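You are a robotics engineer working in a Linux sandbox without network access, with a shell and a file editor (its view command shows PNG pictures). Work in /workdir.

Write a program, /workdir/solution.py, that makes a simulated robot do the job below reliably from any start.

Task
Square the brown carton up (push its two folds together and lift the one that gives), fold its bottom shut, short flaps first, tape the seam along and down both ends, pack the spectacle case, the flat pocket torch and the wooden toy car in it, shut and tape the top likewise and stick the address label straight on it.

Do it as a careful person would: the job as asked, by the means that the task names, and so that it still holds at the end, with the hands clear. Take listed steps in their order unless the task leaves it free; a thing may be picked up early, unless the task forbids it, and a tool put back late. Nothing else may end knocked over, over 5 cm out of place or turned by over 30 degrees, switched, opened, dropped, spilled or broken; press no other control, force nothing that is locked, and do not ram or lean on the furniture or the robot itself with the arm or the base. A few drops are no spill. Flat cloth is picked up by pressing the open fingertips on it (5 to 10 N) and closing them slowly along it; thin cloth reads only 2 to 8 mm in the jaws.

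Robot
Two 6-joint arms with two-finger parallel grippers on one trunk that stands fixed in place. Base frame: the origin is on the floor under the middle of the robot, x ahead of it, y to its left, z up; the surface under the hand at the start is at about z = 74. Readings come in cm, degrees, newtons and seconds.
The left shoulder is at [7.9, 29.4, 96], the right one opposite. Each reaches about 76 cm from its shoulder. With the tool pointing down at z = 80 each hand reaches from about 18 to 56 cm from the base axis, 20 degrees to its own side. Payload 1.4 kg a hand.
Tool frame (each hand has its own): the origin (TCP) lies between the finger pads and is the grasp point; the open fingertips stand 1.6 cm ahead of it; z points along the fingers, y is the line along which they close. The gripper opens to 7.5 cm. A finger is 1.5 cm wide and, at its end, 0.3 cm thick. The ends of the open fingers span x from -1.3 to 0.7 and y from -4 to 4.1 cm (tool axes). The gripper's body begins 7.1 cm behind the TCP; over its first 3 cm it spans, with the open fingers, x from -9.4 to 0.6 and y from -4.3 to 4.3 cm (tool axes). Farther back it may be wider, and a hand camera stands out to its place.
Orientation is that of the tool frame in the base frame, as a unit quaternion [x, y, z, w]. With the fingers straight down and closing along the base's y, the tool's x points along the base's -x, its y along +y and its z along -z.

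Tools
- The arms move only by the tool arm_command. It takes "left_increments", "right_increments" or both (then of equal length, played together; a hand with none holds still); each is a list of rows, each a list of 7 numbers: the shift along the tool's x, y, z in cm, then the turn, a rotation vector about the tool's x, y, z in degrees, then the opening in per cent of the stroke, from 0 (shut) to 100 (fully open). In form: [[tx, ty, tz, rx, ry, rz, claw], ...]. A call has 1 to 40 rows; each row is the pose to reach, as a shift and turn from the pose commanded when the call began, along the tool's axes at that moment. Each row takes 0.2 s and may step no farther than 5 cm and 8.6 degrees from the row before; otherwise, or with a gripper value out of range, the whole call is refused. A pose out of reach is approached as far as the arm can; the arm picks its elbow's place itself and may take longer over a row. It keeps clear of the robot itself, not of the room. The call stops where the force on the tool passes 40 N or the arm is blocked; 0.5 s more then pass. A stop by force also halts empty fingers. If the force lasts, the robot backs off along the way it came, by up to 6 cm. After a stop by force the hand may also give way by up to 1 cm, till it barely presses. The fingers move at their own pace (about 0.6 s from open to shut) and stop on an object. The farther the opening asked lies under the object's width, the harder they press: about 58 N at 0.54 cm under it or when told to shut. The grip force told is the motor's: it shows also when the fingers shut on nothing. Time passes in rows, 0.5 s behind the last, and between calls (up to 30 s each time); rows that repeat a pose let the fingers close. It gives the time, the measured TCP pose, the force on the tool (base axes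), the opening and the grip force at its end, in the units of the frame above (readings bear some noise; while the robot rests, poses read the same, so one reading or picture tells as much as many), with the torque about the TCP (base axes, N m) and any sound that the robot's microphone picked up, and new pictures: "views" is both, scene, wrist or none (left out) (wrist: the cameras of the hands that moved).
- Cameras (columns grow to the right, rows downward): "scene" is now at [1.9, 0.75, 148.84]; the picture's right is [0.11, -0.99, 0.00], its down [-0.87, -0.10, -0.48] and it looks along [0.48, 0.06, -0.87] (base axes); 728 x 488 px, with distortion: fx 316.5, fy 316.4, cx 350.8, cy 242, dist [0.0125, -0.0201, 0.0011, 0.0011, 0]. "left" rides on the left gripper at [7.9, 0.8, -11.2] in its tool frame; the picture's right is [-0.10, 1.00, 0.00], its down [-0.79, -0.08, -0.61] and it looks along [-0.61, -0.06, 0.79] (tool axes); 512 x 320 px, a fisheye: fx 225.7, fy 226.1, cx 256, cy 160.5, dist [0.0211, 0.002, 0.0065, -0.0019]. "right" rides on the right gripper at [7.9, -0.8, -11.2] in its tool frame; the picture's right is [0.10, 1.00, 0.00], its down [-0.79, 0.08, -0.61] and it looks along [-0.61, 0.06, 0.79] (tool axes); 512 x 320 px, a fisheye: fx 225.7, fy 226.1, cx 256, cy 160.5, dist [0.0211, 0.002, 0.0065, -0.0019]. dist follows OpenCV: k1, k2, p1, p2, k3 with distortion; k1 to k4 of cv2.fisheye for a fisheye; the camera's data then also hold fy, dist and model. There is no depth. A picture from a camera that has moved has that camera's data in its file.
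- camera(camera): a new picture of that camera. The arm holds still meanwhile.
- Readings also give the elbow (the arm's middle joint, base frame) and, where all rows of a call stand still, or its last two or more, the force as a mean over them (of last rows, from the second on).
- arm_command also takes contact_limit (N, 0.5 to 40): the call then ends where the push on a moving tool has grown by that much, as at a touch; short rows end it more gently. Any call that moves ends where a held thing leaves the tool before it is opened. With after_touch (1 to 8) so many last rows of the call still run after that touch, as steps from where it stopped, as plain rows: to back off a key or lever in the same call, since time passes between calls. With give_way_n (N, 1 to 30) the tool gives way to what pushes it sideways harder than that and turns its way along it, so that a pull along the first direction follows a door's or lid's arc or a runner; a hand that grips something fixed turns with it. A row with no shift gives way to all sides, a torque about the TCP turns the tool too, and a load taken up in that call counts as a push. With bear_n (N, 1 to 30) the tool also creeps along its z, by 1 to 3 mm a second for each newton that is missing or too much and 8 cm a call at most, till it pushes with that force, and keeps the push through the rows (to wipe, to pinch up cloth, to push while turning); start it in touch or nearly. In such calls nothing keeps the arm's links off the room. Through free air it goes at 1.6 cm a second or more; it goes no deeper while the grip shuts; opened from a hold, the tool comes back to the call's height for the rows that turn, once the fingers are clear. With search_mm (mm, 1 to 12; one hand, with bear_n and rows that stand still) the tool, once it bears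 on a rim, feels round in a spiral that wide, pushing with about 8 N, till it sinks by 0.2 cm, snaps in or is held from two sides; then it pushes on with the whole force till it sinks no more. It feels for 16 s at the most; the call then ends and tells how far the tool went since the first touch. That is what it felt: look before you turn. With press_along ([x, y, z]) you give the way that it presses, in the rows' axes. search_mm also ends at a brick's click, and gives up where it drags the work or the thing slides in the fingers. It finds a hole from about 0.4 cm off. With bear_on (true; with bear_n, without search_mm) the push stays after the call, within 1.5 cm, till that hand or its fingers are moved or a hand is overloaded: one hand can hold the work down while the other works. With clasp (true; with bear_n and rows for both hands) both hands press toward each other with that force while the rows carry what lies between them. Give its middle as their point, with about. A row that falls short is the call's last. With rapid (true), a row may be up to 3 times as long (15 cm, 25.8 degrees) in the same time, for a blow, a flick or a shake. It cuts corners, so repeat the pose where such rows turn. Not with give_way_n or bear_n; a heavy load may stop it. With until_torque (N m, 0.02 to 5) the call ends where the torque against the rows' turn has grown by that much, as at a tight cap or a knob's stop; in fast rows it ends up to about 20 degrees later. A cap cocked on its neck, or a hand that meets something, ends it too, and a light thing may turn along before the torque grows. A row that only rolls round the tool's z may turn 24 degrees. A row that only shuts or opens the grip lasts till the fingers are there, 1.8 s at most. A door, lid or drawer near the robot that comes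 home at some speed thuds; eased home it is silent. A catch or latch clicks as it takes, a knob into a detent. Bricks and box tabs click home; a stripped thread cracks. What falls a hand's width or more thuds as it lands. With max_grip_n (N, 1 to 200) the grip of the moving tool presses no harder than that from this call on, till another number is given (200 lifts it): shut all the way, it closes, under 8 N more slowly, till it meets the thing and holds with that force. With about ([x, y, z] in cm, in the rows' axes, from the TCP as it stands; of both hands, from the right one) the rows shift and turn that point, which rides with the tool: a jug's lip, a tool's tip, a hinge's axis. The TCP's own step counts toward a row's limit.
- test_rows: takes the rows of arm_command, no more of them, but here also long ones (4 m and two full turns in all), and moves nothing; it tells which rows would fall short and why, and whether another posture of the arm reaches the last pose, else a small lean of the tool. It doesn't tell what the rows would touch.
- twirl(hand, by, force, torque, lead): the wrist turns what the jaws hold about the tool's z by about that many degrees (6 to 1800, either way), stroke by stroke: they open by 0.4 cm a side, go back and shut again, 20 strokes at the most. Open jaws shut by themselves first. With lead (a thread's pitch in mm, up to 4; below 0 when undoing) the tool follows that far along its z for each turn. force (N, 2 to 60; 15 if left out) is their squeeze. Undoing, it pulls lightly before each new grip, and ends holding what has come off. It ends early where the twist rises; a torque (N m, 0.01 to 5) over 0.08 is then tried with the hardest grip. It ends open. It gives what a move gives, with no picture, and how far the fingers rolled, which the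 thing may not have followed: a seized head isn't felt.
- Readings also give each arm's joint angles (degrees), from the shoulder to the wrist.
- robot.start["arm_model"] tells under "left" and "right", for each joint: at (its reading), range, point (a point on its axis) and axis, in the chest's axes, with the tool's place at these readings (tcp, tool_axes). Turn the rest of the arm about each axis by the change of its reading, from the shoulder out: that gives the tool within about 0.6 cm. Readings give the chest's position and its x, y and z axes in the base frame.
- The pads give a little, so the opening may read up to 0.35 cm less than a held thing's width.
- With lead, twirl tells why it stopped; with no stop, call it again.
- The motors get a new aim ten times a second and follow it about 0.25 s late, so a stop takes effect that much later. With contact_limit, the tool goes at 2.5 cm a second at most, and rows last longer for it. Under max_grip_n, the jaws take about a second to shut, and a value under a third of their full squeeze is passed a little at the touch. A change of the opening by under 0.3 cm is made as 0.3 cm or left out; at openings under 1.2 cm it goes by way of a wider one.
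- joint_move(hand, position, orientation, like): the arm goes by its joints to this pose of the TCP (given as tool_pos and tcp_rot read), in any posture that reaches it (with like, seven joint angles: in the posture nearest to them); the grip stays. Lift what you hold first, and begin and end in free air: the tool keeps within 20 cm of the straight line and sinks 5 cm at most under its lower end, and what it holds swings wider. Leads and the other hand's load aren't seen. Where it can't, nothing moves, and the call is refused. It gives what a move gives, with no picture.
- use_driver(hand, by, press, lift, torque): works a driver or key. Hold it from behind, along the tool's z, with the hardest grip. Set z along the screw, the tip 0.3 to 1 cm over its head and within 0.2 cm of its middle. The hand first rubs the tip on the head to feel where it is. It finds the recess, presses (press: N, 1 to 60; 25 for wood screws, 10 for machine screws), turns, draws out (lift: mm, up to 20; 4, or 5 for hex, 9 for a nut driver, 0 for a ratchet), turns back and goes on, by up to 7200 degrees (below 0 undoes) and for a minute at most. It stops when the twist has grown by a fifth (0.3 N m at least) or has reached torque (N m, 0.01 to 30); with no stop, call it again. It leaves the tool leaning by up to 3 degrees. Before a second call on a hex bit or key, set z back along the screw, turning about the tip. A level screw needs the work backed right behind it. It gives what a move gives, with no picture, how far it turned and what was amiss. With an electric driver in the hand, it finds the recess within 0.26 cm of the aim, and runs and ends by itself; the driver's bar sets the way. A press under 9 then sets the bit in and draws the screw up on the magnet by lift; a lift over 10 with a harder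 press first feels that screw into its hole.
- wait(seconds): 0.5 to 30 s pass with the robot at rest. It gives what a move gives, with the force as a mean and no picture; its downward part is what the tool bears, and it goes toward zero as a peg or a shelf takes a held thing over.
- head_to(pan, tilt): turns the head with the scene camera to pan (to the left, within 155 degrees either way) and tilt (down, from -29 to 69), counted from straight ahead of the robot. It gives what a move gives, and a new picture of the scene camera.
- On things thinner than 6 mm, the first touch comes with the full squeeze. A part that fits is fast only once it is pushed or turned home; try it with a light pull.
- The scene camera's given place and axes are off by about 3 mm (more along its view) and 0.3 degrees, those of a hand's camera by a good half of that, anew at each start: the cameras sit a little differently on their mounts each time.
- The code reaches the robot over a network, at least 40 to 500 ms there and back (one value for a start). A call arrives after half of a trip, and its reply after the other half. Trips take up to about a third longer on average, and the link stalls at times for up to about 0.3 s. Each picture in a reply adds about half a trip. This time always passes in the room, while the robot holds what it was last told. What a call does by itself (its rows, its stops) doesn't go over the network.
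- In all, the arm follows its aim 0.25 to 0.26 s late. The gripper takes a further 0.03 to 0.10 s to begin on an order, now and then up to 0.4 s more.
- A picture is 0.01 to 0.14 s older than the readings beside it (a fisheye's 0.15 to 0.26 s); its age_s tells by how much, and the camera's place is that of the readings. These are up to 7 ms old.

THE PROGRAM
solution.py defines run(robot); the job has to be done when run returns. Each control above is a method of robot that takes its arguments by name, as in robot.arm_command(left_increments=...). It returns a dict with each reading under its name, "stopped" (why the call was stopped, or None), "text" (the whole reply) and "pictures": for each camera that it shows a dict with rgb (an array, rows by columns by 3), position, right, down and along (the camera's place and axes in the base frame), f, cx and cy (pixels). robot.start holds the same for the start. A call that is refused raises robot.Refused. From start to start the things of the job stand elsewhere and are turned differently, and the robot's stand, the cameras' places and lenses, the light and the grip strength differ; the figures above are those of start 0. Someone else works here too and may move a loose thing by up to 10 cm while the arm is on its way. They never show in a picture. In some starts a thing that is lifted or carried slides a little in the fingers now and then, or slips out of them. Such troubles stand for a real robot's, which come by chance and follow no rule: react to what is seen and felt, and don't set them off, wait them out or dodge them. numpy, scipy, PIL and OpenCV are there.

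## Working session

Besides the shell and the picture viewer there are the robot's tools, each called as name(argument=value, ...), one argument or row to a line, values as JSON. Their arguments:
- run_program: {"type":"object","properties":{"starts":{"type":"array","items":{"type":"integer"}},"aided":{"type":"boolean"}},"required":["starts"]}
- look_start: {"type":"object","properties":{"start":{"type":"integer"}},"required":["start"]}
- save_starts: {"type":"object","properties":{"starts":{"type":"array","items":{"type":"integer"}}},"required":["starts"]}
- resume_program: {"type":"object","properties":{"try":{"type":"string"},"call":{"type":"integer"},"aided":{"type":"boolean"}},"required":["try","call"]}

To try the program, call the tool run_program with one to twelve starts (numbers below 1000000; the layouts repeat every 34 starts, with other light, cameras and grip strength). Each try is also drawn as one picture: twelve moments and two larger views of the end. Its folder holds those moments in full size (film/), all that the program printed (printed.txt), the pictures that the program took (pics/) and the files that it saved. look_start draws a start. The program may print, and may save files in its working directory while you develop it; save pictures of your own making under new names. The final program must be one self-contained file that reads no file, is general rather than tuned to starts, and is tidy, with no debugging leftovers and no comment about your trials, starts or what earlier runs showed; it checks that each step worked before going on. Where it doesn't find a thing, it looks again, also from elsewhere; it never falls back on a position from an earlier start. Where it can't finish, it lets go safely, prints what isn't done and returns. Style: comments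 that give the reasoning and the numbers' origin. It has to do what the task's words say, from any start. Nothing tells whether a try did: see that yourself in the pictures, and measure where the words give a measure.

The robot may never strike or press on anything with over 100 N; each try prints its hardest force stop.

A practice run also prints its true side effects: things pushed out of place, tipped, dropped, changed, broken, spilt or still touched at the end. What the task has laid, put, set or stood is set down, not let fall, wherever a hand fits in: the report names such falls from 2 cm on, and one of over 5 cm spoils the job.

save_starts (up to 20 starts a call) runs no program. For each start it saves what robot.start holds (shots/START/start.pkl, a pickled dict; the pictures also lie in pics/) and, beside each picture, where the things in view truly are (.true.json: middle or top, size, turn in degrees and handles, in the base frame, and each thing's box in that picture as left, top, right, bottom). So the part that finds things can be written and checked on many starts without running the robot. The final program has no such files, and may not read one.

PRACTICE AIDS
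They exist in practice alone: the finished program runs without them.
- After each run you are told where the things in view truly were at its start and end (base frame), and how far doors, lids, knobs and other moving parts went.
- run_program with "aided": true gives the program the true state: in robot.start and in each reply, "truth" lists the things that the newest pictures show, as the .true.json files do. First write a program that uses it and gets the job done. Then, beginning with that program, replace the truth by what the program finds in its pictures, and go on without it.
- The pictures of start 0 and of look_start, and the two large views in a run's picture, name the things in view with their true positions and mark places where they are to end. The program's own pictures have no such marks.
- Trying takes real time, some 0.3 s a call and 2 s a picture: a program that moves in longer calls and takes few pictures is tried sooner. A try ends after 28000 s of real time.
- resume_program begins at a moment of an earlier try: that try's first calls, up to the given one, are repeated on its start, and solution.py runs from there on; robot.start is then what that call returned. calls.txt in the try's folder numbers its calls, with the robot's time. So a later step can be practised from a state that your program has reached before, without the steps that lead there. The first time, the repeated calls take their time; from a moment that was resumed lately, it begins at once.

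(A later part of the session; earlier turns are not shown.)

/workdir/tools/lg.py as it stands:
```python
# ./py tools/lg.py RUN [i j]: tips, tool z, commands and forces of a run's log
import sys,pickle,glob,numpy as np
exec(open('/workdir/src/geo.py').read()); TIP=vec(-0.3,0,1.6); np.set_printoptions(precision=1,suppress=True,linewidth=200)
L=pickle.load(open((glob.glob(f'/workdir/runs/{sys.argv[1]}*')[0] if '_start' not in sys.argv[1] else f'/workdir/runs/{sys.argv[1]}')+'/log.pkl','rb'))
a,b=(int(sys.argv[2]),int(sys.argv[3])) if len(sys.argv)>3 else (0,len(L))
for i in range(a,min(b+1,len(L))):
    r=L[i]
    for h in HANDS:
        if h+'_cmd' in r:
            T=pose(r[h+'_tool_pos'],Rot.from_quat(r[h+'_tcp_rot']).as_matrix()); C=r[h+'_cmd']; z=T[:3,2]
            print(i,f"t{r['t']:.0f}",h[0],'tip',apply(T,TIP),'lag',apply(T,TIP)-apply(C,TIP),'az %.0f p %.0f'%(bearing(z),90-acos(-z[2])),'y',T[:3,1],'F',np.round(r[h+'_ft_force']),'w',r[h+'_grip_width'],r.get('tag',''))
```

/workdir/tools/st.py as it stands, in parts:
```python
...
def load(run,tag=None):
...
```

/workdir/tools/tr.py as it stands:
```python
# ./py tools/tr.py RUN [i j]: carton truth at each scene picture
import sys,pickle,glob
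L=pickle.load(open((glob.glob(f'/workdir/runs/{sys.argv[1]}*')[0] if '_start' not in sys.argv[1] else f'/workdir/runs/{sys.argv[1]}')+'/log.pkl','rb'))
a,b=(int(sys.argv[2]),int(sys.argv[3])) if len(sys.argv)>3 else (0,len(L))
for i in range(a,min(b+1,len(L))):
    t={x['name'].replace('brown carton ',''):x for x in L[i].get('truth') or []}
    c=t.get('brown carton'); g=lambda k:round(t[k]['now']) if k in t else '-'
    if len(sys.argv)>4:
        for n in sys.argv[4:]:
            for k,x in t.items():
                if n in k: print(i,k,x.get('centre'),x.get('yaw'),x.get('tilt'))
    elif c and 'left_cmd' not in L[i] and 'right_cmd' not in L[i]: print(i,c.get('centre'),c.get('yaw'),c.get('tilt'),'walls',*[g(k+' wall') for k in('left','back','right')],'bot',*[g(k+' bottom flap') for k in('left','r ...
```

```bash
cd /workdir && for s in 0 1 2 8; do echo "## $s"; grep -v '^ *$' runs/071_start$s/printed.txt | grep -v "TRUTH\|plan . *[12]\." | cut -c1-140 | head -44; done
```

```text
## 0
== survey #3 t8 cpu1
  plan 1.8 lay the tape gun ready (32, -64, 10) r q5=105@0=2.5
  plan 1.5 move the tape gun (0, 20, -21, 1, 0, 0) r q3=40@2=9.4
  plan 1.5 move the tape gun (0, 20, -21, 1, 0, 0) r q3=40@2=9.4
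== moved tape gun #18 t42 cpu15
  plan 0.3 reach the carton's folds ((20, 30, 0, 0), (28, 0, 0, 0)) l wooden toy car@1=1.1 r tape gun@1=3.5
  plan 0.5 reach the carton's folds ((28, 30, 0, 0), (28, 0, 0, 0)) l wooden toy car@1=1.0 r tape gun@1=4.8
     cmd 2 28 true [3.7] tilt 0 z 74.2 slack 1.3 0.5 0.3 [30. 10.] [-28.   0.]
     cmd 4 28 true [5.0] tilt 0 z 74.2 slack 1.3 0.5 0.2 [28.  7.] [-26.   0.]
     cmd 7 26 true [8.1] tilt 0 z 74.2 slack 1.2 0.5 0.2 [28.  8.] [-25.   0.]
     cmd 12 21 true [12.9] tilt 0 z 74.2 slack 0.9 0.3 0.1 [21. 10.] [-18.   2.]
     cmd 20 15 true [20.4] tilt 0 z 74.2 slack 0.6 0.2 -0.0 [17.  9.] [-14.   2.]
     cmd 35 9 true [35.6] tilt 0 z 74.2 slack 0.4 -0.0 0.0 [13. 12.] [-8.  2.]
     cmd 50 6 true [51.1] tilt 0 z 74.2 slack 0.5 -0.0 0.2 [12. 12.] [-4.  2.]
     cmd 70 4 true [69.5] tilt 0 z 74.2 slack 0.1 -0.3 0.1 [5. 4.] [-4.  2.]
     cmd 90 4 true [90.8] tilt 1 z 74.3 slack 0.6 -0.4 0.4 [ 1. -1.] [-2.  3.]
#83 t143 l [36.6  1.4 76.1] e [-3.4  1.6 -0.3] 6 F [-1.  5.  7.] w 0.0 stopped in row 2 (left hand): the force on the tool passed its limit 
#83 t143 r [ 37.  -22.7  91.8] e [-0.5  0.4  0.3] 4 F [-2. -2. -0.] w 0.0 stopped in row 2 (left hand): the force on the tool passed its lim
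  plan 1.7 move the wooden toy car () left [28. 12.]
== moved wooden toy car #100 t190 cpu60
  plan 0.9 reach the carton's folds ((20, 20, 0, 3), (28, 0, 0, 3)) l label@8=1.8 r q3=62@4=5.2
  plan 0.9 reach the carton's folds ((20, 20, 0, 3), (28, 0, 0, 3)) l label@8=1.8 r q3=62@4=5.1
  plan 0.9 reach the carton's folds ((20, 20, 0, 3), (28, 0, 0, 3)) l label@8=1.8 r q3=62@4=5.1
  plan 0.9 reach the carton's folds ((20, 20, 0, 3), (28, 0, 0, 3)) l label@8=1.8 r q3=62@4=5.1
  plan 0.9 reach the carton's folds ((20, 20, 0, 3), (28, 0, 0, 3)) l label@8=1.8 r q3=62@4=5.1
FAILED Failed('the carton did not open') ['square_up:1557']
## 1
== survey #3 t8 cpu1
  plan 1.9 move the flat pocket torch () left [43. 18.]
== moved flat pocket torch #16 t32 cpu3
  plan 1.8 move the wooden toy car () left [31. 15.]
  plan 1.8 move the wooden toy car () left [31. 15.]
  plan 1.8 move the wooden toy car () left [31. 15.]
  plan 1.8 move the wooden toy car () left [31. 15.]
  plan 1.8 move the wooden toy car () left [31. 15.]
  plan 1.8 move the wooden toy car () left [31. 15.]
FAILED Failed('cannot get hold of the wooden toy car') ['square_up:1541', 'make_room:1299', 'move_good:1228', 'take_good:1185', 'take:1135']
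## 2
== survey #3 t7 cpu1
  plan 1.6 move the flat pocket torch () left [40.  9.]
== moved flat pocket torch #17 t53 cpu23
  plan 1.7 lay the tape gun ready (26, -68, 0) r q5=105@0=2.4
  plan 1.5 move the tape gun (0, 20, -21, 1, 0, 0) r carton@1=7.8
== moved tape gun #30 t73 cpu24
  plan 0.9 slide the carton ((15, 50, 0, 10), (15, 0, 0, 10)) l label@1=2.3 r q3=70@0=3.4
== slide_carton #54 t125 cpu46
  plan -0.6 reach the carton's folds ((20, 50, 0, 3), (28, 30, 0, 3)) l label@8=0.8 r reach@0=2.7
     cmd 2 24 true [3.6] tilt 0 z 74.2 slack 1.6 0.5 0.4 [26.  9.] [-23.   2.]
     cmd 4 24 true [4.5] tilt 0 z 74.2 slack 1.6 0.5 0.1 [23.  7.] [-22.   0.]
     cmd 7 23 true [7.2] tilt 0 z 74.2 slack 1.5 0.6 0.0 [22.  6.] [-21.   0.]
     cmd 12 18 true [12.5] tilt 0 z 74.2 slack 1.2 0.4 0.1 [17.  6.] [-16.   0.]
     cmd 20 13 true [20.8] tilt 0 z 74.2 slack 1.0 0.3 0.2 [12.  6.] [-11.   2.]
     cmd 35 8 true [35.6] tilt 0 z 74.2 slack 0.6 0.2 0.1 [10.  7.] [-9.  2.]
     cmd 50 6 true [51.6] tilt 0 z 74.2 slack 0.5 0.1 0.2 [12. 12.] [-6.  2.]
     cmd 70 4 true [73.5] tilt 1 z 74.3 slack 0.7 -0.1 0.3 [ 6. 10.] [-4.  2.]
     cmd 90 4 true [92.8] tilt 1 z 74.4 slack 0.6 -0.2 0.3 [3. 4.] [-3.  1.]
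#97 t196 l [44.9 -7.7 77.3] e [0.3 1.9 0.4] 6 F [ 2. -2. -2.] w 0.0 stopped in row 2 (left hand): the force on the tool passed its limit at 
#97 t196 r [ 46.6 -30.   91.9] e [ 0.6  0.9 -0.1] 3 F [-2. -0.  0.] w 0.0 stopped in row 2 (left hand): the force on the tool passed its lim
  plan -0.6 reach the carton's folds ((20, 50, 0, 3), (28, 30, 0, 3)) l label@8=0.8 r reach@0=2.6
  plan 0.2 reach the carton's folds ((20, 50, 0, 3), (20, 30, 0, 3)) l label@8=1.6 r tape gun@1=2.4
  plan 1.9 lay the tape gun ready (26, -72, 0) r q5=104@0=2.7
  plan 1.5 move the tape gun (0, 20, -21, 1, 0, 0) r reach@2=8.0
== moved tape gun #166 t365 cpu134
  plan -0.2 reach the carton's folds ((20, 40, 0, 0), (28, 40, 0, 0)) l label@6=0.7 r own@9=2.5
  plan 0.0 reach the carton's folds ((20, 30, 0, 0), (20, 30, 0, 0)) l label@8=0.8 r tape gun@1=3.0
  plan 1.9 lay the tape gun ready (26, -76, 0) r q5=103@0=3.0
  plan 1.5 move the tape gun (0, 20, -21, 1, 0, 0) r reach@2=4.2
== moved tape gun #229 t509 cpu186
  plan 0.1 reach the carton's folds ((28, 30, 0, 0), (28, 40, 0, 0)) l label@8=0.6 r reach@0=2.3
  plan 0.1 reach the carton's folds ((28, 30, 0, 0), (20, 40, 0, 0)) l label@8=0.6 r tape gun@1=2.4
FAILED Failed('the carton did not open') ['square_up:1557']
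## 8
== survey #3 t8 cpu1
  plan 0.0 move the flat pocket torch () right [40.  6.]
#10 t25 r [41.7  5.8 81.4] e [ 1.7 -0.2  0.1] 1 F [-0. -0.  0.] w 0.0 stopped in row 6 (right hand): the held thing left the tool; the comma
  plan 1.2 move the flat pocket torch () left [40.  6.]
== moved flat pocket torch #27 t61 cpu2
  plan 1.3 reach the carton's folds ((28, 10, 0, 0), (20, 20, 0, 0)) l reach@2=2.4 r tape gun@1=1.9
     cmd 2 24 true [3.2] tilt 0 z 74.2 slack 1.5 0.4 0.3 [24.  3.] [-21.   2.]
     cmd 4 24 true [4.0] tilt 0 z 74.2 slack 1.5 0.4 -0.1 [23.  2.] [-21.  -0.]
     cmd 7 23 true [7.1] tilt 0 z 74.2 slack 1.4 0.4 0.0 [19.  6.] [-20.   0.]
     cmd 12 18 true [11.5] tilt 0 z 74.2 slack 1.1 0.3 -0.1 [15.  6.] [-16.   1.]
     cmd 20 13 true [19.7] tilt 0 z 74.2 slack 0.8 0.2 -0.0 [14.  7.] [-13.   1.]
     cmd 35 8 true [35.0] tilt 0 z 74.2 slack 0.5 0.1 0.1 [12.  6.] [-7.  1.]
     cmd 50 6 true [49.8] tilt 0 z 74.2 slack 0.3 0.0 0.0 [9. 8.] [-6.  3.]
     cmd 70 4 true [69.7] tilt 0 z 74.3 slack 0.3 -0.1 0.1 [4. 5.] [-4.  4.]
     cmd 90 4 true [90.3] tilt 1 z 74.3 slack 0.5 -0.3 0.3 [4. 5.] [-2.  3.]
   seen [ 51.9 -20.6  80.1] -91 46 moved [-0.1  1.3] err [ 0.1  0.4 -0. ] 0 true shear [46.3] tilt 0
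== square_up #72 t129 cpu4
  plan 1.2 stand the carton up (25, 5, -60, -1) l reach@8=2.5
   seen [ 51.9 -20.7  80.1] -91 46 moved [-0.1 -0.1] err [ 0.   0.4 -0. ] 0 true shear [45.1] tilt 0
== stand_up #79 t151 cpu4
   carton not seen
   carton not seen
FAILED Failed('lost sight of the carton') ['set_square:1700', 'see_again:1562']
```

```bash
cd /workdir && ./py tools/lg.py 071_start1 16 30 | cut -c1-120;  ./py tools/tr.py 071_start1 17 20 car | grep toy | cut -c1-60; ./py tools/lg.py 071_start8 73 80 | cut -c1-120; ./py - <<'EOF'
import pickle
L=pickle.load(open('/workdir/runs/071_start8/log.pkl','rb'))
for i in range(74,82):
    print(i,[(t['centre'],t['yaw'],t['tilt']) for t in L[i].get('truth') or [] if t['name']=='brown carton'])
EOF
ls runs/071_start1/pics | grep png | tr '\n' ' '; ls runs/071_start8/pics | grep png | tail -8| tr '\n' ' '; ./py tools/lg.py 071_start0 30 42 | cut -c1-100
```

```text
17 t38 l tip [32.1  3.5 79.7] lag [-0.1  0.   0.1] az 159 p 90 y [ 1.  -0.1 -0. ] F [-2.  3. -0.] w 7.48 
19 t44 l tip [  9.4  54.5 102.2] lag [-0.1  0.1 -0.2] az 83 p 80 y [-1.   0.1  0. ] F [-0.  1.  1.] w 7.48 
21 t50 l tip [32.1  3.6 79.7] lag [-0.1  0.1  0.1] az 43 p 90 y [ 1.  -0.1  0. ] F [-0.  2.  1.] w 7.48 
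23 t56 l tip [  9.3  54.5 102.3] lag [-0.1  0.2 -0. ] az 83 p 80 y [-1.   0.1  0. ] F [1. 2. 1.] w 7.48 
25 t62 l tip [32.1  3.5 79.8] lag [-0.1  0.   0.2] az 133 p 90 y [ 1.  -0.1 -0. ] F [0. 1. 1.] w 7.48 
27 t68 l tip [  9.3  54.5 102.3] lag [-0.1  0.1 -0.1] az 83 p 80 y [-1.   0.1  0. ] F [ 1.  0. -1.] w 7.48 
29 t74 l tip [32.2  3.5 79.7] lag [-0.   0.   0.1] az 178 p 90 y [ 1.  -0.1 -0. ] F [-0. -1.  1.] w 7.48 
17 wooden toy car [31.8, 3.1, 75.9] -92.0 0
18 wooden toy car [31.8, 3.1, 75.9] -92.0 0
19 wooden toy car [31.8, 3.1, 75.9] -92.0 0
20 wooden toy car [31.8, 3.1, 75.9] -92.0 0
73 t134 r tip [  9.6 -54.7 102.3] lag [ 0.2 -0.3 -0.1] az -81 p 80 y [1.  0.1 0. ] F [ 0. -1.  1.] w 0.0 
74 t140 l tip [ 34.7 -22.3  85.8] lag [-0.8 -0.1 -0.1] az -64 p 12 y [ 0.4 -0.   0.9] F [-0.  2.  2.] w 7.5 
76 t143 l tip [ 42.2 -22.5  88. ] lag [-0.8 -0.1 -0.5] az -63 p 12 y [ 0.4 -0.   0.9] F [-0.  0. -0.] w 7.5 
77 t145 l tip [ 42.2 -22.5  88. ] lag [-0.8 -0.1 -0.4] az -63 p 12 y [ 0.4 -0.   0.9] F [ 1. -0.  1.] w 3.42 
78 t151 l tip [ 52.2 -15.5  98.8] lag [-0.4 -0.8  1.5] az -62 p 26 y [ 0.8  0.5 -0.2] F [ 3. -3.  9.] w 3.36 
74 [([52.0, -15.5, 74.2], -91.0, 0)]
75 [([52.0, -15.5, 74.2], -91.0, 0)]
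76 [([52.0, -15.5, 74.2], -91.0, 0)]
77 [([52.0, -14.8, 74.5], -92.0, 1)]
78 [([41.3, -12.4, 86.7], -59.0, 79)]
79 [([41.3, -12.4, 86.7], -59.0, 79)]
80 [([41.3, -12.4, 86.7], -59.0, 79)]
81 [([41.3, -12.4, 86.7], -59.0, 79)]
000_left.png 000_right.png 000_scene.png 004_scene.png 007_left.png 021_scene.png 024_left.png 027_scene.png 030_left.png 033_scene.png 036_left.png 039_scene.png 042_left.png 045_scene.png 048_left.png 051_scene.png 054_left.png 057_scene.png 058_scene.png 096_scene.png 097_scene.png 098_scene.png 099_scene.png 100_scene.png 101_scene.png 102_scene.png 103_scene.png 30 t72 r tip [ 37.2 -41.8  73.5] lag [-0.1  0.1  0.1] az 91 p 62 y [-0.   0.9  0.5] F [-2.  1.  1.] 
31 t73 r tip [ 37.2 -41.7  73.4] lag [-0.1  0.1  0.3] az 91 p 62 y [-0.   0.9  0.5] F [-0.  0.  4.] 
32 t74 r tip [ 37.2 -41.6  73.4] lag [-0.1  0.2  0.6] az 91 p 61 y [-0.   0.9  0.5] F [-0. -1.  7.] 
33 t75 l tip [36.6  1.8 74.8] lag [-0.2  0.5 -0.1] az -35 p 56 y [-0.1  0.9 -0.4] F [-4.  5.  7.] w 
33 t75 r tip [ 37.5 -41.2  74.1] lag [ 0.1 -0.1 -0.2] az 91 p 62 y [-0.   0.9  0.5] F [-0. -1. -1.] 
34 t76 l tip [36.6  1.7 74.8] lag [-0.2  0.5 -0.1] az -35 p 55 y [-0.1  0.9 -0.4] F [-3.  5.  8.] w 
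34 t76 r tip [ 37.5 -41.1  74.3] lag [ 0.1 -0.  -0.2] az 91 p 62 y [-0.   0.9  0.5] F [-0. -0. -1.] 
35 t77 l tip [36.5  1.6 74.6] lag [-0.4  2.1 -0.4] az -29 p 58 y [-0.2  0.9 -0.4] F [-11.  17.  28.]
35 t77 r tip [ 37.3 -39.4  74.3] lag [-0.1 -0.1 -0.1] az 91 p 62 y [-0.   0.9  0.5] F [ 1. -1. -1.] 
36 t78 l tip [37.2 -0.7 76.5] lag [-0.1  0.2 -0.2] az -42 p 50 y [-0.1  0.8 -0.5] F [ 0. -1. -2.] w 
36 t78 r tip [ 36.8 -37.4  75.2] lag [ 0.  -0.1 -0.2] az 92 p 57 y [0.  0.8 0.5] F [ 2. -1. -1.] w 0
37 t80 l tip [35.1  2.1 83.7] lag [-0.1 -0.   0. ] az -43 p 50 y [-0.1  0.8 -0.5] F [ 0.  0. -1.] w 
37 t80 r tip [ 34.9 -40.3  82.2] lag [ 0.2 -0.  -0.2] az 91 p 57 y [0.  0.8 0.5] F [ 1.  0. -2.] w 0
38 t85 l tip [  9.5  54.6 102.1] lag [ 0.1  0.3 -0.2] az 83 p 80 y [-1.   0.1  0. ] F [ 1.  0. -1.] 
39 t88 r tip [  9.5 -54.5 102.2] lag [ 0.1 -0.1 -0.2] az -81 p 80 y [1.  0.1 0. ] F [ 1. -2.  1.] w 
41 t107 l tip [36.8  3.5 80.2] lag [-0.1  0.2 -0. ] az -46 p 50 y [-0.1  0.8 -0.5] F [-2.  1.  1.] w
42 t110 r tip [ 37.2 -40.6  80.1] lag [-0.1 -0.3 -0.1] az 91 p 62 y [0.  0.9 0.5] F [-2.  1.  0.] w 
```

```bash
cd /workdir && wc -l src/*.py
```

```text
   303 src/arms.py
    38 src/base0.py
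   132 src/dbg.py
   135 src/dev.py
    22 src/e1.py
    39 src/e10.py
    50 src/e11.py
    48 src/e12.py
    58 src/e13.py
    36 src/e14.py
    45 src/e15.py
    53 src/e16.py
    57 src/e17.py
    50 src/e18.py
    47 src/e19.py
    12 src/e2.py
    54 src/e20.py
    38 src/e21.py
    47 src/e22.py
    64 src/e23.py
    59 src/e24.py
    49 src/e25.py
    40 src/e26.py
    29 src/e3.py
     4 src/e30.py
     8 src/e31.py
     5 src/e32.py
     5 src/e33.py
     6 src/e34.py
    25 src/e35.py
    20 src/e4.py
     7 src/e40.py
     9 src/e41.py
    34 src/e42.py
     3 src/e43.py
     8 src/e44.py
     4 src/e45.py
    26 src/e5.py
    29 src/e6.py
    17 src/e7.py
    21 src/e8.py
    30 src/e9.py
   233 src/geo.py
   167 src/model.py
   249 src/see.py
   132 src/steps1.py
   232 src/steps2.py
   402 src/steps3.py
   318 src/steps4.py
   183 src/steps5.py
   109 src/steps6.py
    34 src/x.py
  3825 total
```

```bash
cd /workdir && cat src/steps3.py
```

```text
# ---------------------------------------------------------------- forming the carton
# Angle of the short walls and the squeeze (N) at it, which falls as the walls get a lever. Past 100 degrees a wall
# would meet the left hand.
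SQUEEZE = [(2, 24), (4, 24), (7, 23), (12, 18), (20, 13), (35, 8), (50, 6), (70, 4), (90, 4), (102, 4)]
SPRUNG = 45  # about where the walls spring back to
OUTWARD = {"left": -1, "right": 1}


def on_its_side(flat, shear):
    """The flat carton with its short walls raised, on the long wall that was under."""
    right = flat[:3, 0]
    T = pose(flat[:3, 3] + (cos(shear) - 1) * WIDTH / 2 * right, frame(cross(right, Z), x=right))
    return Carton(T, shear).resting()


def at_fold(hand, flat, slope, angle=2, force=0.0, outside=0.0, height=0.7):
    """The closed finger ends against a fold, pressing toward the other one. The right fold rises with the angle.

    The hand's slope is its tilt away from the carton, its lean toward the robot, a half turn or none, and how much nearer
    to the robot than the fold's middle it is. A leaning hand rolls, so that the lowest corner of its finger ends leads.
    """
    tilt, lean, roll, nearer = slope
    out = OUTWARD[hand] * flat[:3, 0]
    middle = flat[:3, 3] - nearer * flat[:3, 1] + height * Z
    p = middle + ((LENGTH + WIDTH) / 2 + outside) * out
    push = -force * cos(angle / 2) * out
    if hand == "right":
        p = p + WIDTH * (out * (cos(angle) - cos(2)) + Z * (sin(angle) - sin(2)))
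        push = force * unit(middle - (LENGTH + WIDTH) / 2 * out - p)
    else:
        p = p + np.clip(angle - 50, 0, 40) / 80 * Z
        tilt += max(0, angle - 100 + 0.75 * (90 - 2 * tilt)) * 0.4
    R = frame(-Z * cos(tilt) - out * sin(tilt), x=-flat[:3, 1]) @ rot(Z, roll + OUTWARD[hand] * min(lean, 20))
    return loaded(hand, tip_at(p, rot(flat[:3, 0], lean) @ R), (push, p))


def folds_plan(job, stages, skip=()):
    """Slopes with which both hands can follow the carton through stages of its flat place, the angle and the force.

    If they only slide it, the hands may stand more upright, and they may be at the flaps' edges too.
    """
    def way(hand, tilt, lean, roll, nearer):
        slope = tilt, lean, roll, nearer
        if not (lean and roll) and all(solve(hand, at_fold(hand, flat, slope, *stage))[1] > 2 for flat, *stage in stages):
            return (come_down(at_fold(hand, stages[0][0], slope, outside=2.8))
                    + [at_fold(hand, flat, slope, angle) for flat, angle, _ in stages])

    def cost(tilt, lean, roll, nearer):
        return 0.04 * abs(tilt - tilts[0]) + 0.015 * lean + 0.3 * nearer / places[-1]

    tilts, places = ((28, 20, 36), (0, 3)) if stages[-1][1] > 2 else ((15, 25, 35), (0, 5, 10))
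    best = Plan(-99.0, None, None)
    for nearer in places:
        if best.score < 0.8:
            plan = job.choose_both(way, [tilts, range(0, 51, 10), (0, 180), [nearer]], opening=0, enough=2.0, cost=cost,
                                   skip=["carton", *skip])
            best = max(best, plan, key=lambda entry: entry.score)
    return best


def feel_table(job, plan):
    """Brings the finger ends down beside the folds and gives the height that they read on the table."""
    flat = job.places["carton"]
    for hand in HANDS:
        job.opening[hand] = 0
        job.travel(hand, shifted(plan.way[hand][0], Z))
    if not job.find("carton", job.look()) or differ(job.places["carton"], flat, 1.2, 4):
        raise Missed("the carton has moved")
    job.put("carton", flat)
    job.glide(**{h: [job.ahead(h, shifted(plan.way[h][1], 1.1 * Z))] for h in HANDS}, step=1)
    return {h: tip[2] - TABLE for h, tip in job.feel(HANDS, -Z).items()}


class Squeeze:
    """Both hands on the folds of the flat carton.

    Pushed at its outer corners the carton is at dead centre, and only a push at the creases between the two layers opens
    it. These lie 0.35 and 0.9 cm over the table. So the hands' height is put right again and again as the wrists bend.
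    """

    def __init__(self, job, plan, heights, angle=2):
        self.job, self.slopes, self.flat, self.angle = job, plan.choice, job.places["carton"], angle
        felt = feel_table(job, plan)
        self.height = {h: felt[h] + above for h, above in zip(HANDS, heights)}
        self.outside, self.lift = dict.fromkeys(HANDS, 2.2), dict.fromkeys(HANDS, 0.0)
        self.level(0)
        self.level(0)
        # The command for a push lies higher than the fold, so the hands must touch before they push.
        for outside in np.arange(0.4, -2.5, -0.45):
            self.outside = dict.fromkeys(HANDS, outside)
            self.follow([(angle, 0)], step=0.7)
            if self.slack() < -1.1:
                self.outside = {h: outside + self.behind(h) for h in HANDS}
                return
        raise Stopped("the fingers do not meet the folds")

    def unloaded(self, hand):
        return apply(at_fold(hand, self.flat, self.slopes[hand], self.angle, 0, self.outside[hand], self.height[hand]), TIP)

    def behind(self, hand):
        return OUTWARD[hand] * self.flat[:3, 0] @ (self.job.tip(hand) - self.unloaded(hand))

    def slack(self):
        """How much nearer to each other the finger ends are than they should be."""
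        return -sum(map(self.behind, HANDS))

    def follow(self, stages, **options):
        # Each newton bends the hand down by 0.013 cm more than it reads.
        self.job.glide(**{h: [at_fold(h, self.flat, self.slopes[h], angle, force, self.outside[h],
                                      self.height[h] + self.lift[h] + 0.013 * force) for angle, force in stages]
                          for h in HANDS}, **options)
        self.angle = stages[-1][0]

    def level(self, force):
        self.follow([(self.angle, force)], step=0.7)
        for h in HANDS:
            self.lift[h] += np.clip(self.unloaded(h)[2] + 0.013 * force - self.job.tip(h)[2], -0.4, 0.4)

    def hold(self, force):
        self.level(force)
        if self.slack() > 1 + force / 12:
            raise Stopped("a finger has slid over its fold")


def leave_folds(job, flat):
    job.glide(**{h: [shifted(job.aim[h], out * OUTWARD[h] * flat[:3, 0] + up * (Z - 0.3 * X)) for out, up in ((3, 1.5), (3, 7))]
                 for h in HANDS if differ(job.aim[h], PARKED[h], 15, 180)})


def slide_way(flat, goal, count=0):
    return [blend(flat, goal, t) for t in np.linspace(0, 1, count or 1 + steps(flat, goal, 2.5, 5))]


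def sliding(flat, goal):
    return [(place, 2, 5) for place in slide_way(flat, goal, 4)]


def opening(flat, goal):
    return ([(flat, *stage) for stage in SQUEEZE[0:8:3]] + [(place, 90, 4) for place in slide_way(flat, goal, 3)]
            + [(goal, *SQUEEZE[-1]), (goal, SPRUNG, 0)])


def slide_carton(job, goal):
    """Slides the flat carton between the finger ends, which just clear the table."""
    flat = job.places["carton"]
    squeeze = Squeeze(job, feasible(folds_plan(job, sliding(flat, goal)), "slide the carton", -2.5), (0.2, 0.6))
    for squeeze.flat in slide_way(flat, goal):
        squeeze.hold(3.5)
    squeeze.level(0)
    leave_folds(job, goal)


def open_carton(job, goal, height, harder):
    """Squeezes the two folds together and lifts the right one on its arc. Held open, the carton is easy to shift to where
    it is wanted next. Gives the carton as it is then seen."""
    flat = job.places["carton"]
    squeeze = Squeeze(job, feasible(folds_plan(job, opening(flat, goal)), "reach the carton's folds", -2.5), (0.15, height))
    stages = [(angle, min(31, force * harder)) for angle, force in SQUEEZE]
    for share in (0.3, 0.55, 0.8, 1):
        squeeze.hold(share * stages[0][1])
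    squeeze.follow(stages[:6], step=1)
    # At 35 degrees, a carton that has come up flat keeps the hands 4 cm farther apart.
    if squeeze.slack() < -1.8:
        squeeze.follow([(20, 8), (7, 6), (2, 5), (2, 0)], step=1)
        raise Stopped("the fold does not give")
    squeeze.follow(SQUEEZE[6:9], step=1)
    for squeeze.flat in slide_way(flat, goal)[1:]:
        squeeze.follow(SQUEEZE[8:9], step=1.3)
    squeeze.follow(SQUEEZE[9:], step=1)
    job.call("wait", seconds=8)
    squeeze.follow([(90, 3), (70, 2), (55, 1), (SPRUNG, 0)], step=1.5)
    leave_folds(job, goal)
    shift = (squeeze.outside["right"] - squeeze.outside["left"]) / 2
    return job.see_carton(on_its_side(goal @ pose(shift * X), SPRUNG), shear=SPRUNG - 2)


def choose_places(job):
    """Where to open the carton, which is where it lies if the hands have room there, and where to leave it for standing
    it up. The loose things are taken to be away, and the room that all this takes is reserved."""
    flat, loose = job.places["carton"], ["tape gun", *GOODS]
    fixed = job.others("carton", *loose)
    places = [lying(*p) for p in itertools.product((38, 41, 44, 47, 50), range(-30, -9, 4), range(-120, -69, 10))]
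    places = [T for T in places if room(filled(KINDS["carton"].blocks(T)), fixed) > 1.5]

    def first_good(candidates, rate, good):
        best = (-99, None, None)
        for place in candidates:
            best = max(best, (*rate(place, best[0]), place), key=lambda entry: entry[0])
            if best[0] > good:
                break
        if best[1] is None:
            raise Failed("found no place to open the carton")
        return best[1:]

    def rate_opening(place, to_beat):
        plans = [folds_plan(job, opening(place, place), loose)]
        if place is not flat and plans[0].score > to_beat:
            plans.append(folds_plan(job, sliding(flat, place), loose))
        return min(plan.score for plan in plans), plans

    def rate_leaving(place, to_beat):
        plans = [stand_plan(job, carton_way(job, on_its_side(place, SPRUNG), loose), loose)]
        plans[0] = plans[0]._replace(way={"left": plans[0].way})
        if plans[0].score > to_beat:
            plans.append(folds_plan(job, opening(start, place), loose))
        return min(plans[0].score, plans[-1].score + 1), plans

    before, start = first_good([flat] + sorted(places, key=lambda T: gap(T, flat) @ vec(1, 0.3)), rate_opening, -0.2)
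    places.sort(key=lambda T: gap(T, lying(48, -20, -85)) @ vec(1, 0.2) + 0.3 * gap(T, start)[0])
    after, goal = first_good([start] + places, rate_leaving, 0.8)
    swept = [KINDS["carton"].blocks(T) for T in slide_way(flat, start) + slide_way(start, goal)]
    swept += [carton.blocks() for carton in carton_way(job, on_its_side(goal, SPRUNG), loose)]
    hands = [b for plan in before + after for hand, way in plan.way.items() for b in job.shapes(hand, way, 0)]
    job.reserve(np.vstack([*map(filled, swept), *hands]))
    return start, goal


def square_up(job):
    """From try to try, the right hand meets its fold at another height and the squeeze gets harder."""
    tries = [(0.9, 1), (1.1, 1.15), (0.75, 1.3), (1.0, 1.3), (1.25, 1.3), (0.6, 1.3), (0.9, 1.3)]
    for _ in range(16):
        start, goal = choose_places(job)
        if make_room(job):
            continue
        try:
            if differ(start, job.places["carton"], 0.01, 1):
                slide_carton(job, start)
            elif tries:
                carton = open_carton(job, goal, *tries.pop(0))
                if carton and carton.shear > 18:
                    job.reserve()
                    return
        except Stopped:
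            leave_folds(job, start)
        except Missed:
            pass
        job.put("carton", start)
        job.search("carton")
    raise Failed("the carton did not open")


def see_again(job, shear=0):
    if not job.see_carton(job.carton, shear):
        raise Failed("lost sight of the carton")
    return job.carton


def still_there(job, shear=0):
    before = job.carton
    return not differ(see_again(job, shear).T, before.T, 1.5, 5)


def again_if_missed(step):
    """Repeats a step if the carton turns out to be elsewhere before the hand has done anything to it."""
    def repeated(job, *args):
        for _ in range(4):
            try:
                return step(job, *args)
            except Missed:
                pass
        return step(job, *args)
    return repeated


def arrive(job, hand, opening, T, shear=0):
    job.opening[hand] = opening
    job.travel(hand, T)
    if not still_there(job, shear):
        raise Missed("the carton does not stay in place")


def grasp_flap(job, hand, opening, way, shear=0):
    arrive(job, hand, opening, way[0], shear)
    job.move(hand, *[job.ahead(hand, T) for T in way[1:]], step=1.5)
    job.jaws(hand, 0)
    if job.width(hand) < CARD / 3:
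        job.jaws(hand, opening)
        job.move(hand, *way[-2::-1])
        see_again(job, shear)
        raise Missed("cannot get hold of a flap")


def pinch(along, slant, flip, reach=5.8):
    """The hand on a flap, in the flap's frame. With a slant of 90 it comes along the crease."""
    return pose([along, 0, reach], frame(vec(sin(slant), 0, -cos(slant)), y=flip * Y))


def at_bench(job, carton, shear):
    """The carton on the bench. However it is sheared, its far wall is in the same place."""
    carton = carton.but(T=job.bench, shear=shear)
    return carton.moved((job.bench[:3, 1] - carton.across) * WIDTH / 2).resting()


def carton_way(job, start, skip=()):
    """Poses of the carton from lying to standing on the bench, on the way that keeps farthest from other things."""
    goal = at_bench(job, start, start.shear)
    yaw = wrap(bearing(goal.seam) - bearing(start.seam))
    upright = pose(start.middle, goal.moved(yaw=-yaw).T[:3, :3])

    def way(lift, late_shift, late_turn):
        found = []
        for t in np.linspace(0, 1, 9):
            carton = start.but(T=blend(start.T, upright, min(1, 1.15 * t)))
            carton = carton.moved((goal.middle - start.middle) * t ** late_shift, yaw * t ** late_turn)
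            found.append(carton.resting(lift * min(1, 8 * t, 8 * (1 - t))))
        return found

    best = (-99, None)
    for choice in itertools.product((1.5, 5), (0.6, 1, 2), (0.6, 1, 2)):
        cartons = way(*choice)
        free = room(np.vstack([filled(c.blocks()) for c in cartons[1:-1]]), job.others("carton", *skip) + TRUNK)
        best = max(best, (free, cartons), key=lambda entry: entry[0])
        if free > 1.5:
            break
    return best[1]


def stand_plan(job, cartons, skip=()):
    """The flap bends outward as far as the hand must point down to take it, and keeps a third of that bend."""
    start = cartons[0]

    def way(bend, *choice):
        held = [c.hinge(1, -bend * max(0.35, 1 - i / 3)) @ pinch(*choice) for i, c in enumerate(cartons)]
        level = pose((start.hinge(1, 0) @ pinch(*choice))[:3, 3], held[0][:3, :3])
        return [shifted(level, 6 * start.axis), level] + held

    work = [start.blocks()] * 2 + [c.blocks(held=1) for c in cartons]
    return job.choose("left", way, [range(5, 36, 10), (0, 3, 5, 7), range(-75, 16, 15), (1, -1)], work=work,
                      opening=[OPEN] * 2 + [2] * len(cartons), skip=["carton", *skip], enough=2.0,
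                      cost=lambda bend, along, slant, flip: 0.02 * bend + 0.08 * max(0, bend - 25) + 0.05 * along)


@again_if_missed
def stand_up(job):
    """Takes the lying carton by its upper long flap and stands it on the bench. The left hand keeps hold."""
    cartons = carton_way(job, job.carton)
    plan = feasible(stand_plan(job, cartons), "stand the carton up", -3)
    grasp_flap(job, "left", OPEN, plan.way[:3], 6 * (job.carton.lower is not None))
    job.move("left", *plan.way[3:], step=1.5, turn=4, hold=1)
    job.put_carton(cartons[-1].folded(1, -0.35 * plan.choice[0]))


def off_flap(job, hand, k):
    """Opens a pinch and leaves over the flap's edge."""
    job.jaws(hand, 3.5)
    job.move(hand, shifted(job.aim[hand], 5.5 * job.carton.hinge(k)[:3, 2]))


SPREAD = -38  # a long flap that is bent out so far springs back to about -17 degrees


@again_if_missed
def take_near_flap(job, cartons=(), mates=None):
    """The right hand takes the near long flap from above, with a grip that it can keep through these poses of the
    carton. It keeps to the right half, since the left hand will work at the other end."""
    cartons = [job.carton] * 2 + [job.carton.folded(3, SPREAD), *cartons]

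    def way(*choice):
        held = [c.hinge(3) @ pinch(*choice) for c in cartons]
        return [shifted(held[0], 5 * Z)] + held[1:]

    plan = feasible(job.choose("right", way, [(4, 6, 8), range(-75, 46, 15), (1, -1)], skip=["carton"], enough=2.0,
                               opening=[OPEN] * 2 + [2] * (len(cartons) - 2), work=[c.blocks() for c in cartons],
                               mates=mates and mates[:1] * 3 + mates,
                               cost=lambda along, slant, flip: 0.1 * (8 - along) + 0.01 * abs(slant + 15)), "take the near flap")
    grasp_flap(job, "right", OPEN, plan.way[:2])
    return pinch(*plan.choice)


def steer(job, hand):
    """Slides the held carton back to the bench: each pinch turns it by the few degrees that the hand is off."""
    seen = see_again(job)
    goal = at_bench(job, seen, seen.shear)
    job.move(hand, goal.T @ inv(seen.T) @ job.aim[hand], step=1, turn=3)
    job.put_carton(goal)


def set_square(job):
    """Shears the tube to square by its two long flaps: as far past it as it goes first, since the creases keep only two
    thirds of a bend."""
    job.carton = job.carton.but(shear=job.carton.shear + 10)
    carton, flaps = see_again(job, 20), {"left": 1, "right": 3}

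    def stages(*shears):
        return [at_bench(job, carton, shear).moved(0.6 * Z - 5 * max(0, -cos(shear)) * job.bench[:3, 0]) for shear in shears]

    def follow(cartons, **options):
        job.glide(**{h: [c.hinge(k) @ grips[h] for c in cartons] for h, k in flaps.items()}, step=1, **options)

    grips, check = {"left": inv(carton.hinge(1)) @ job.aim["left"]}, [carton] + stages(carton.shear, 90, 133)
    grips["right"] = take_near_flap(job, check, job.shapes("left", [c.hinge(1) @ grips["left"] for c in check]))
    follow(stages(*np.linspace(carton.shear, 133, 9)))
    job.call("wait", seconds=10)
    square = at_bench(job, carton, 90).folded(1, 0)
    follow(stages(*range(120, 89, -10)) + [square], hold=2)
    job.put_carton(square)
    for hand, k in flaps.items():
        off_flap(job, hand, k)
    job.park("left")
    see_again(job, 10)
```

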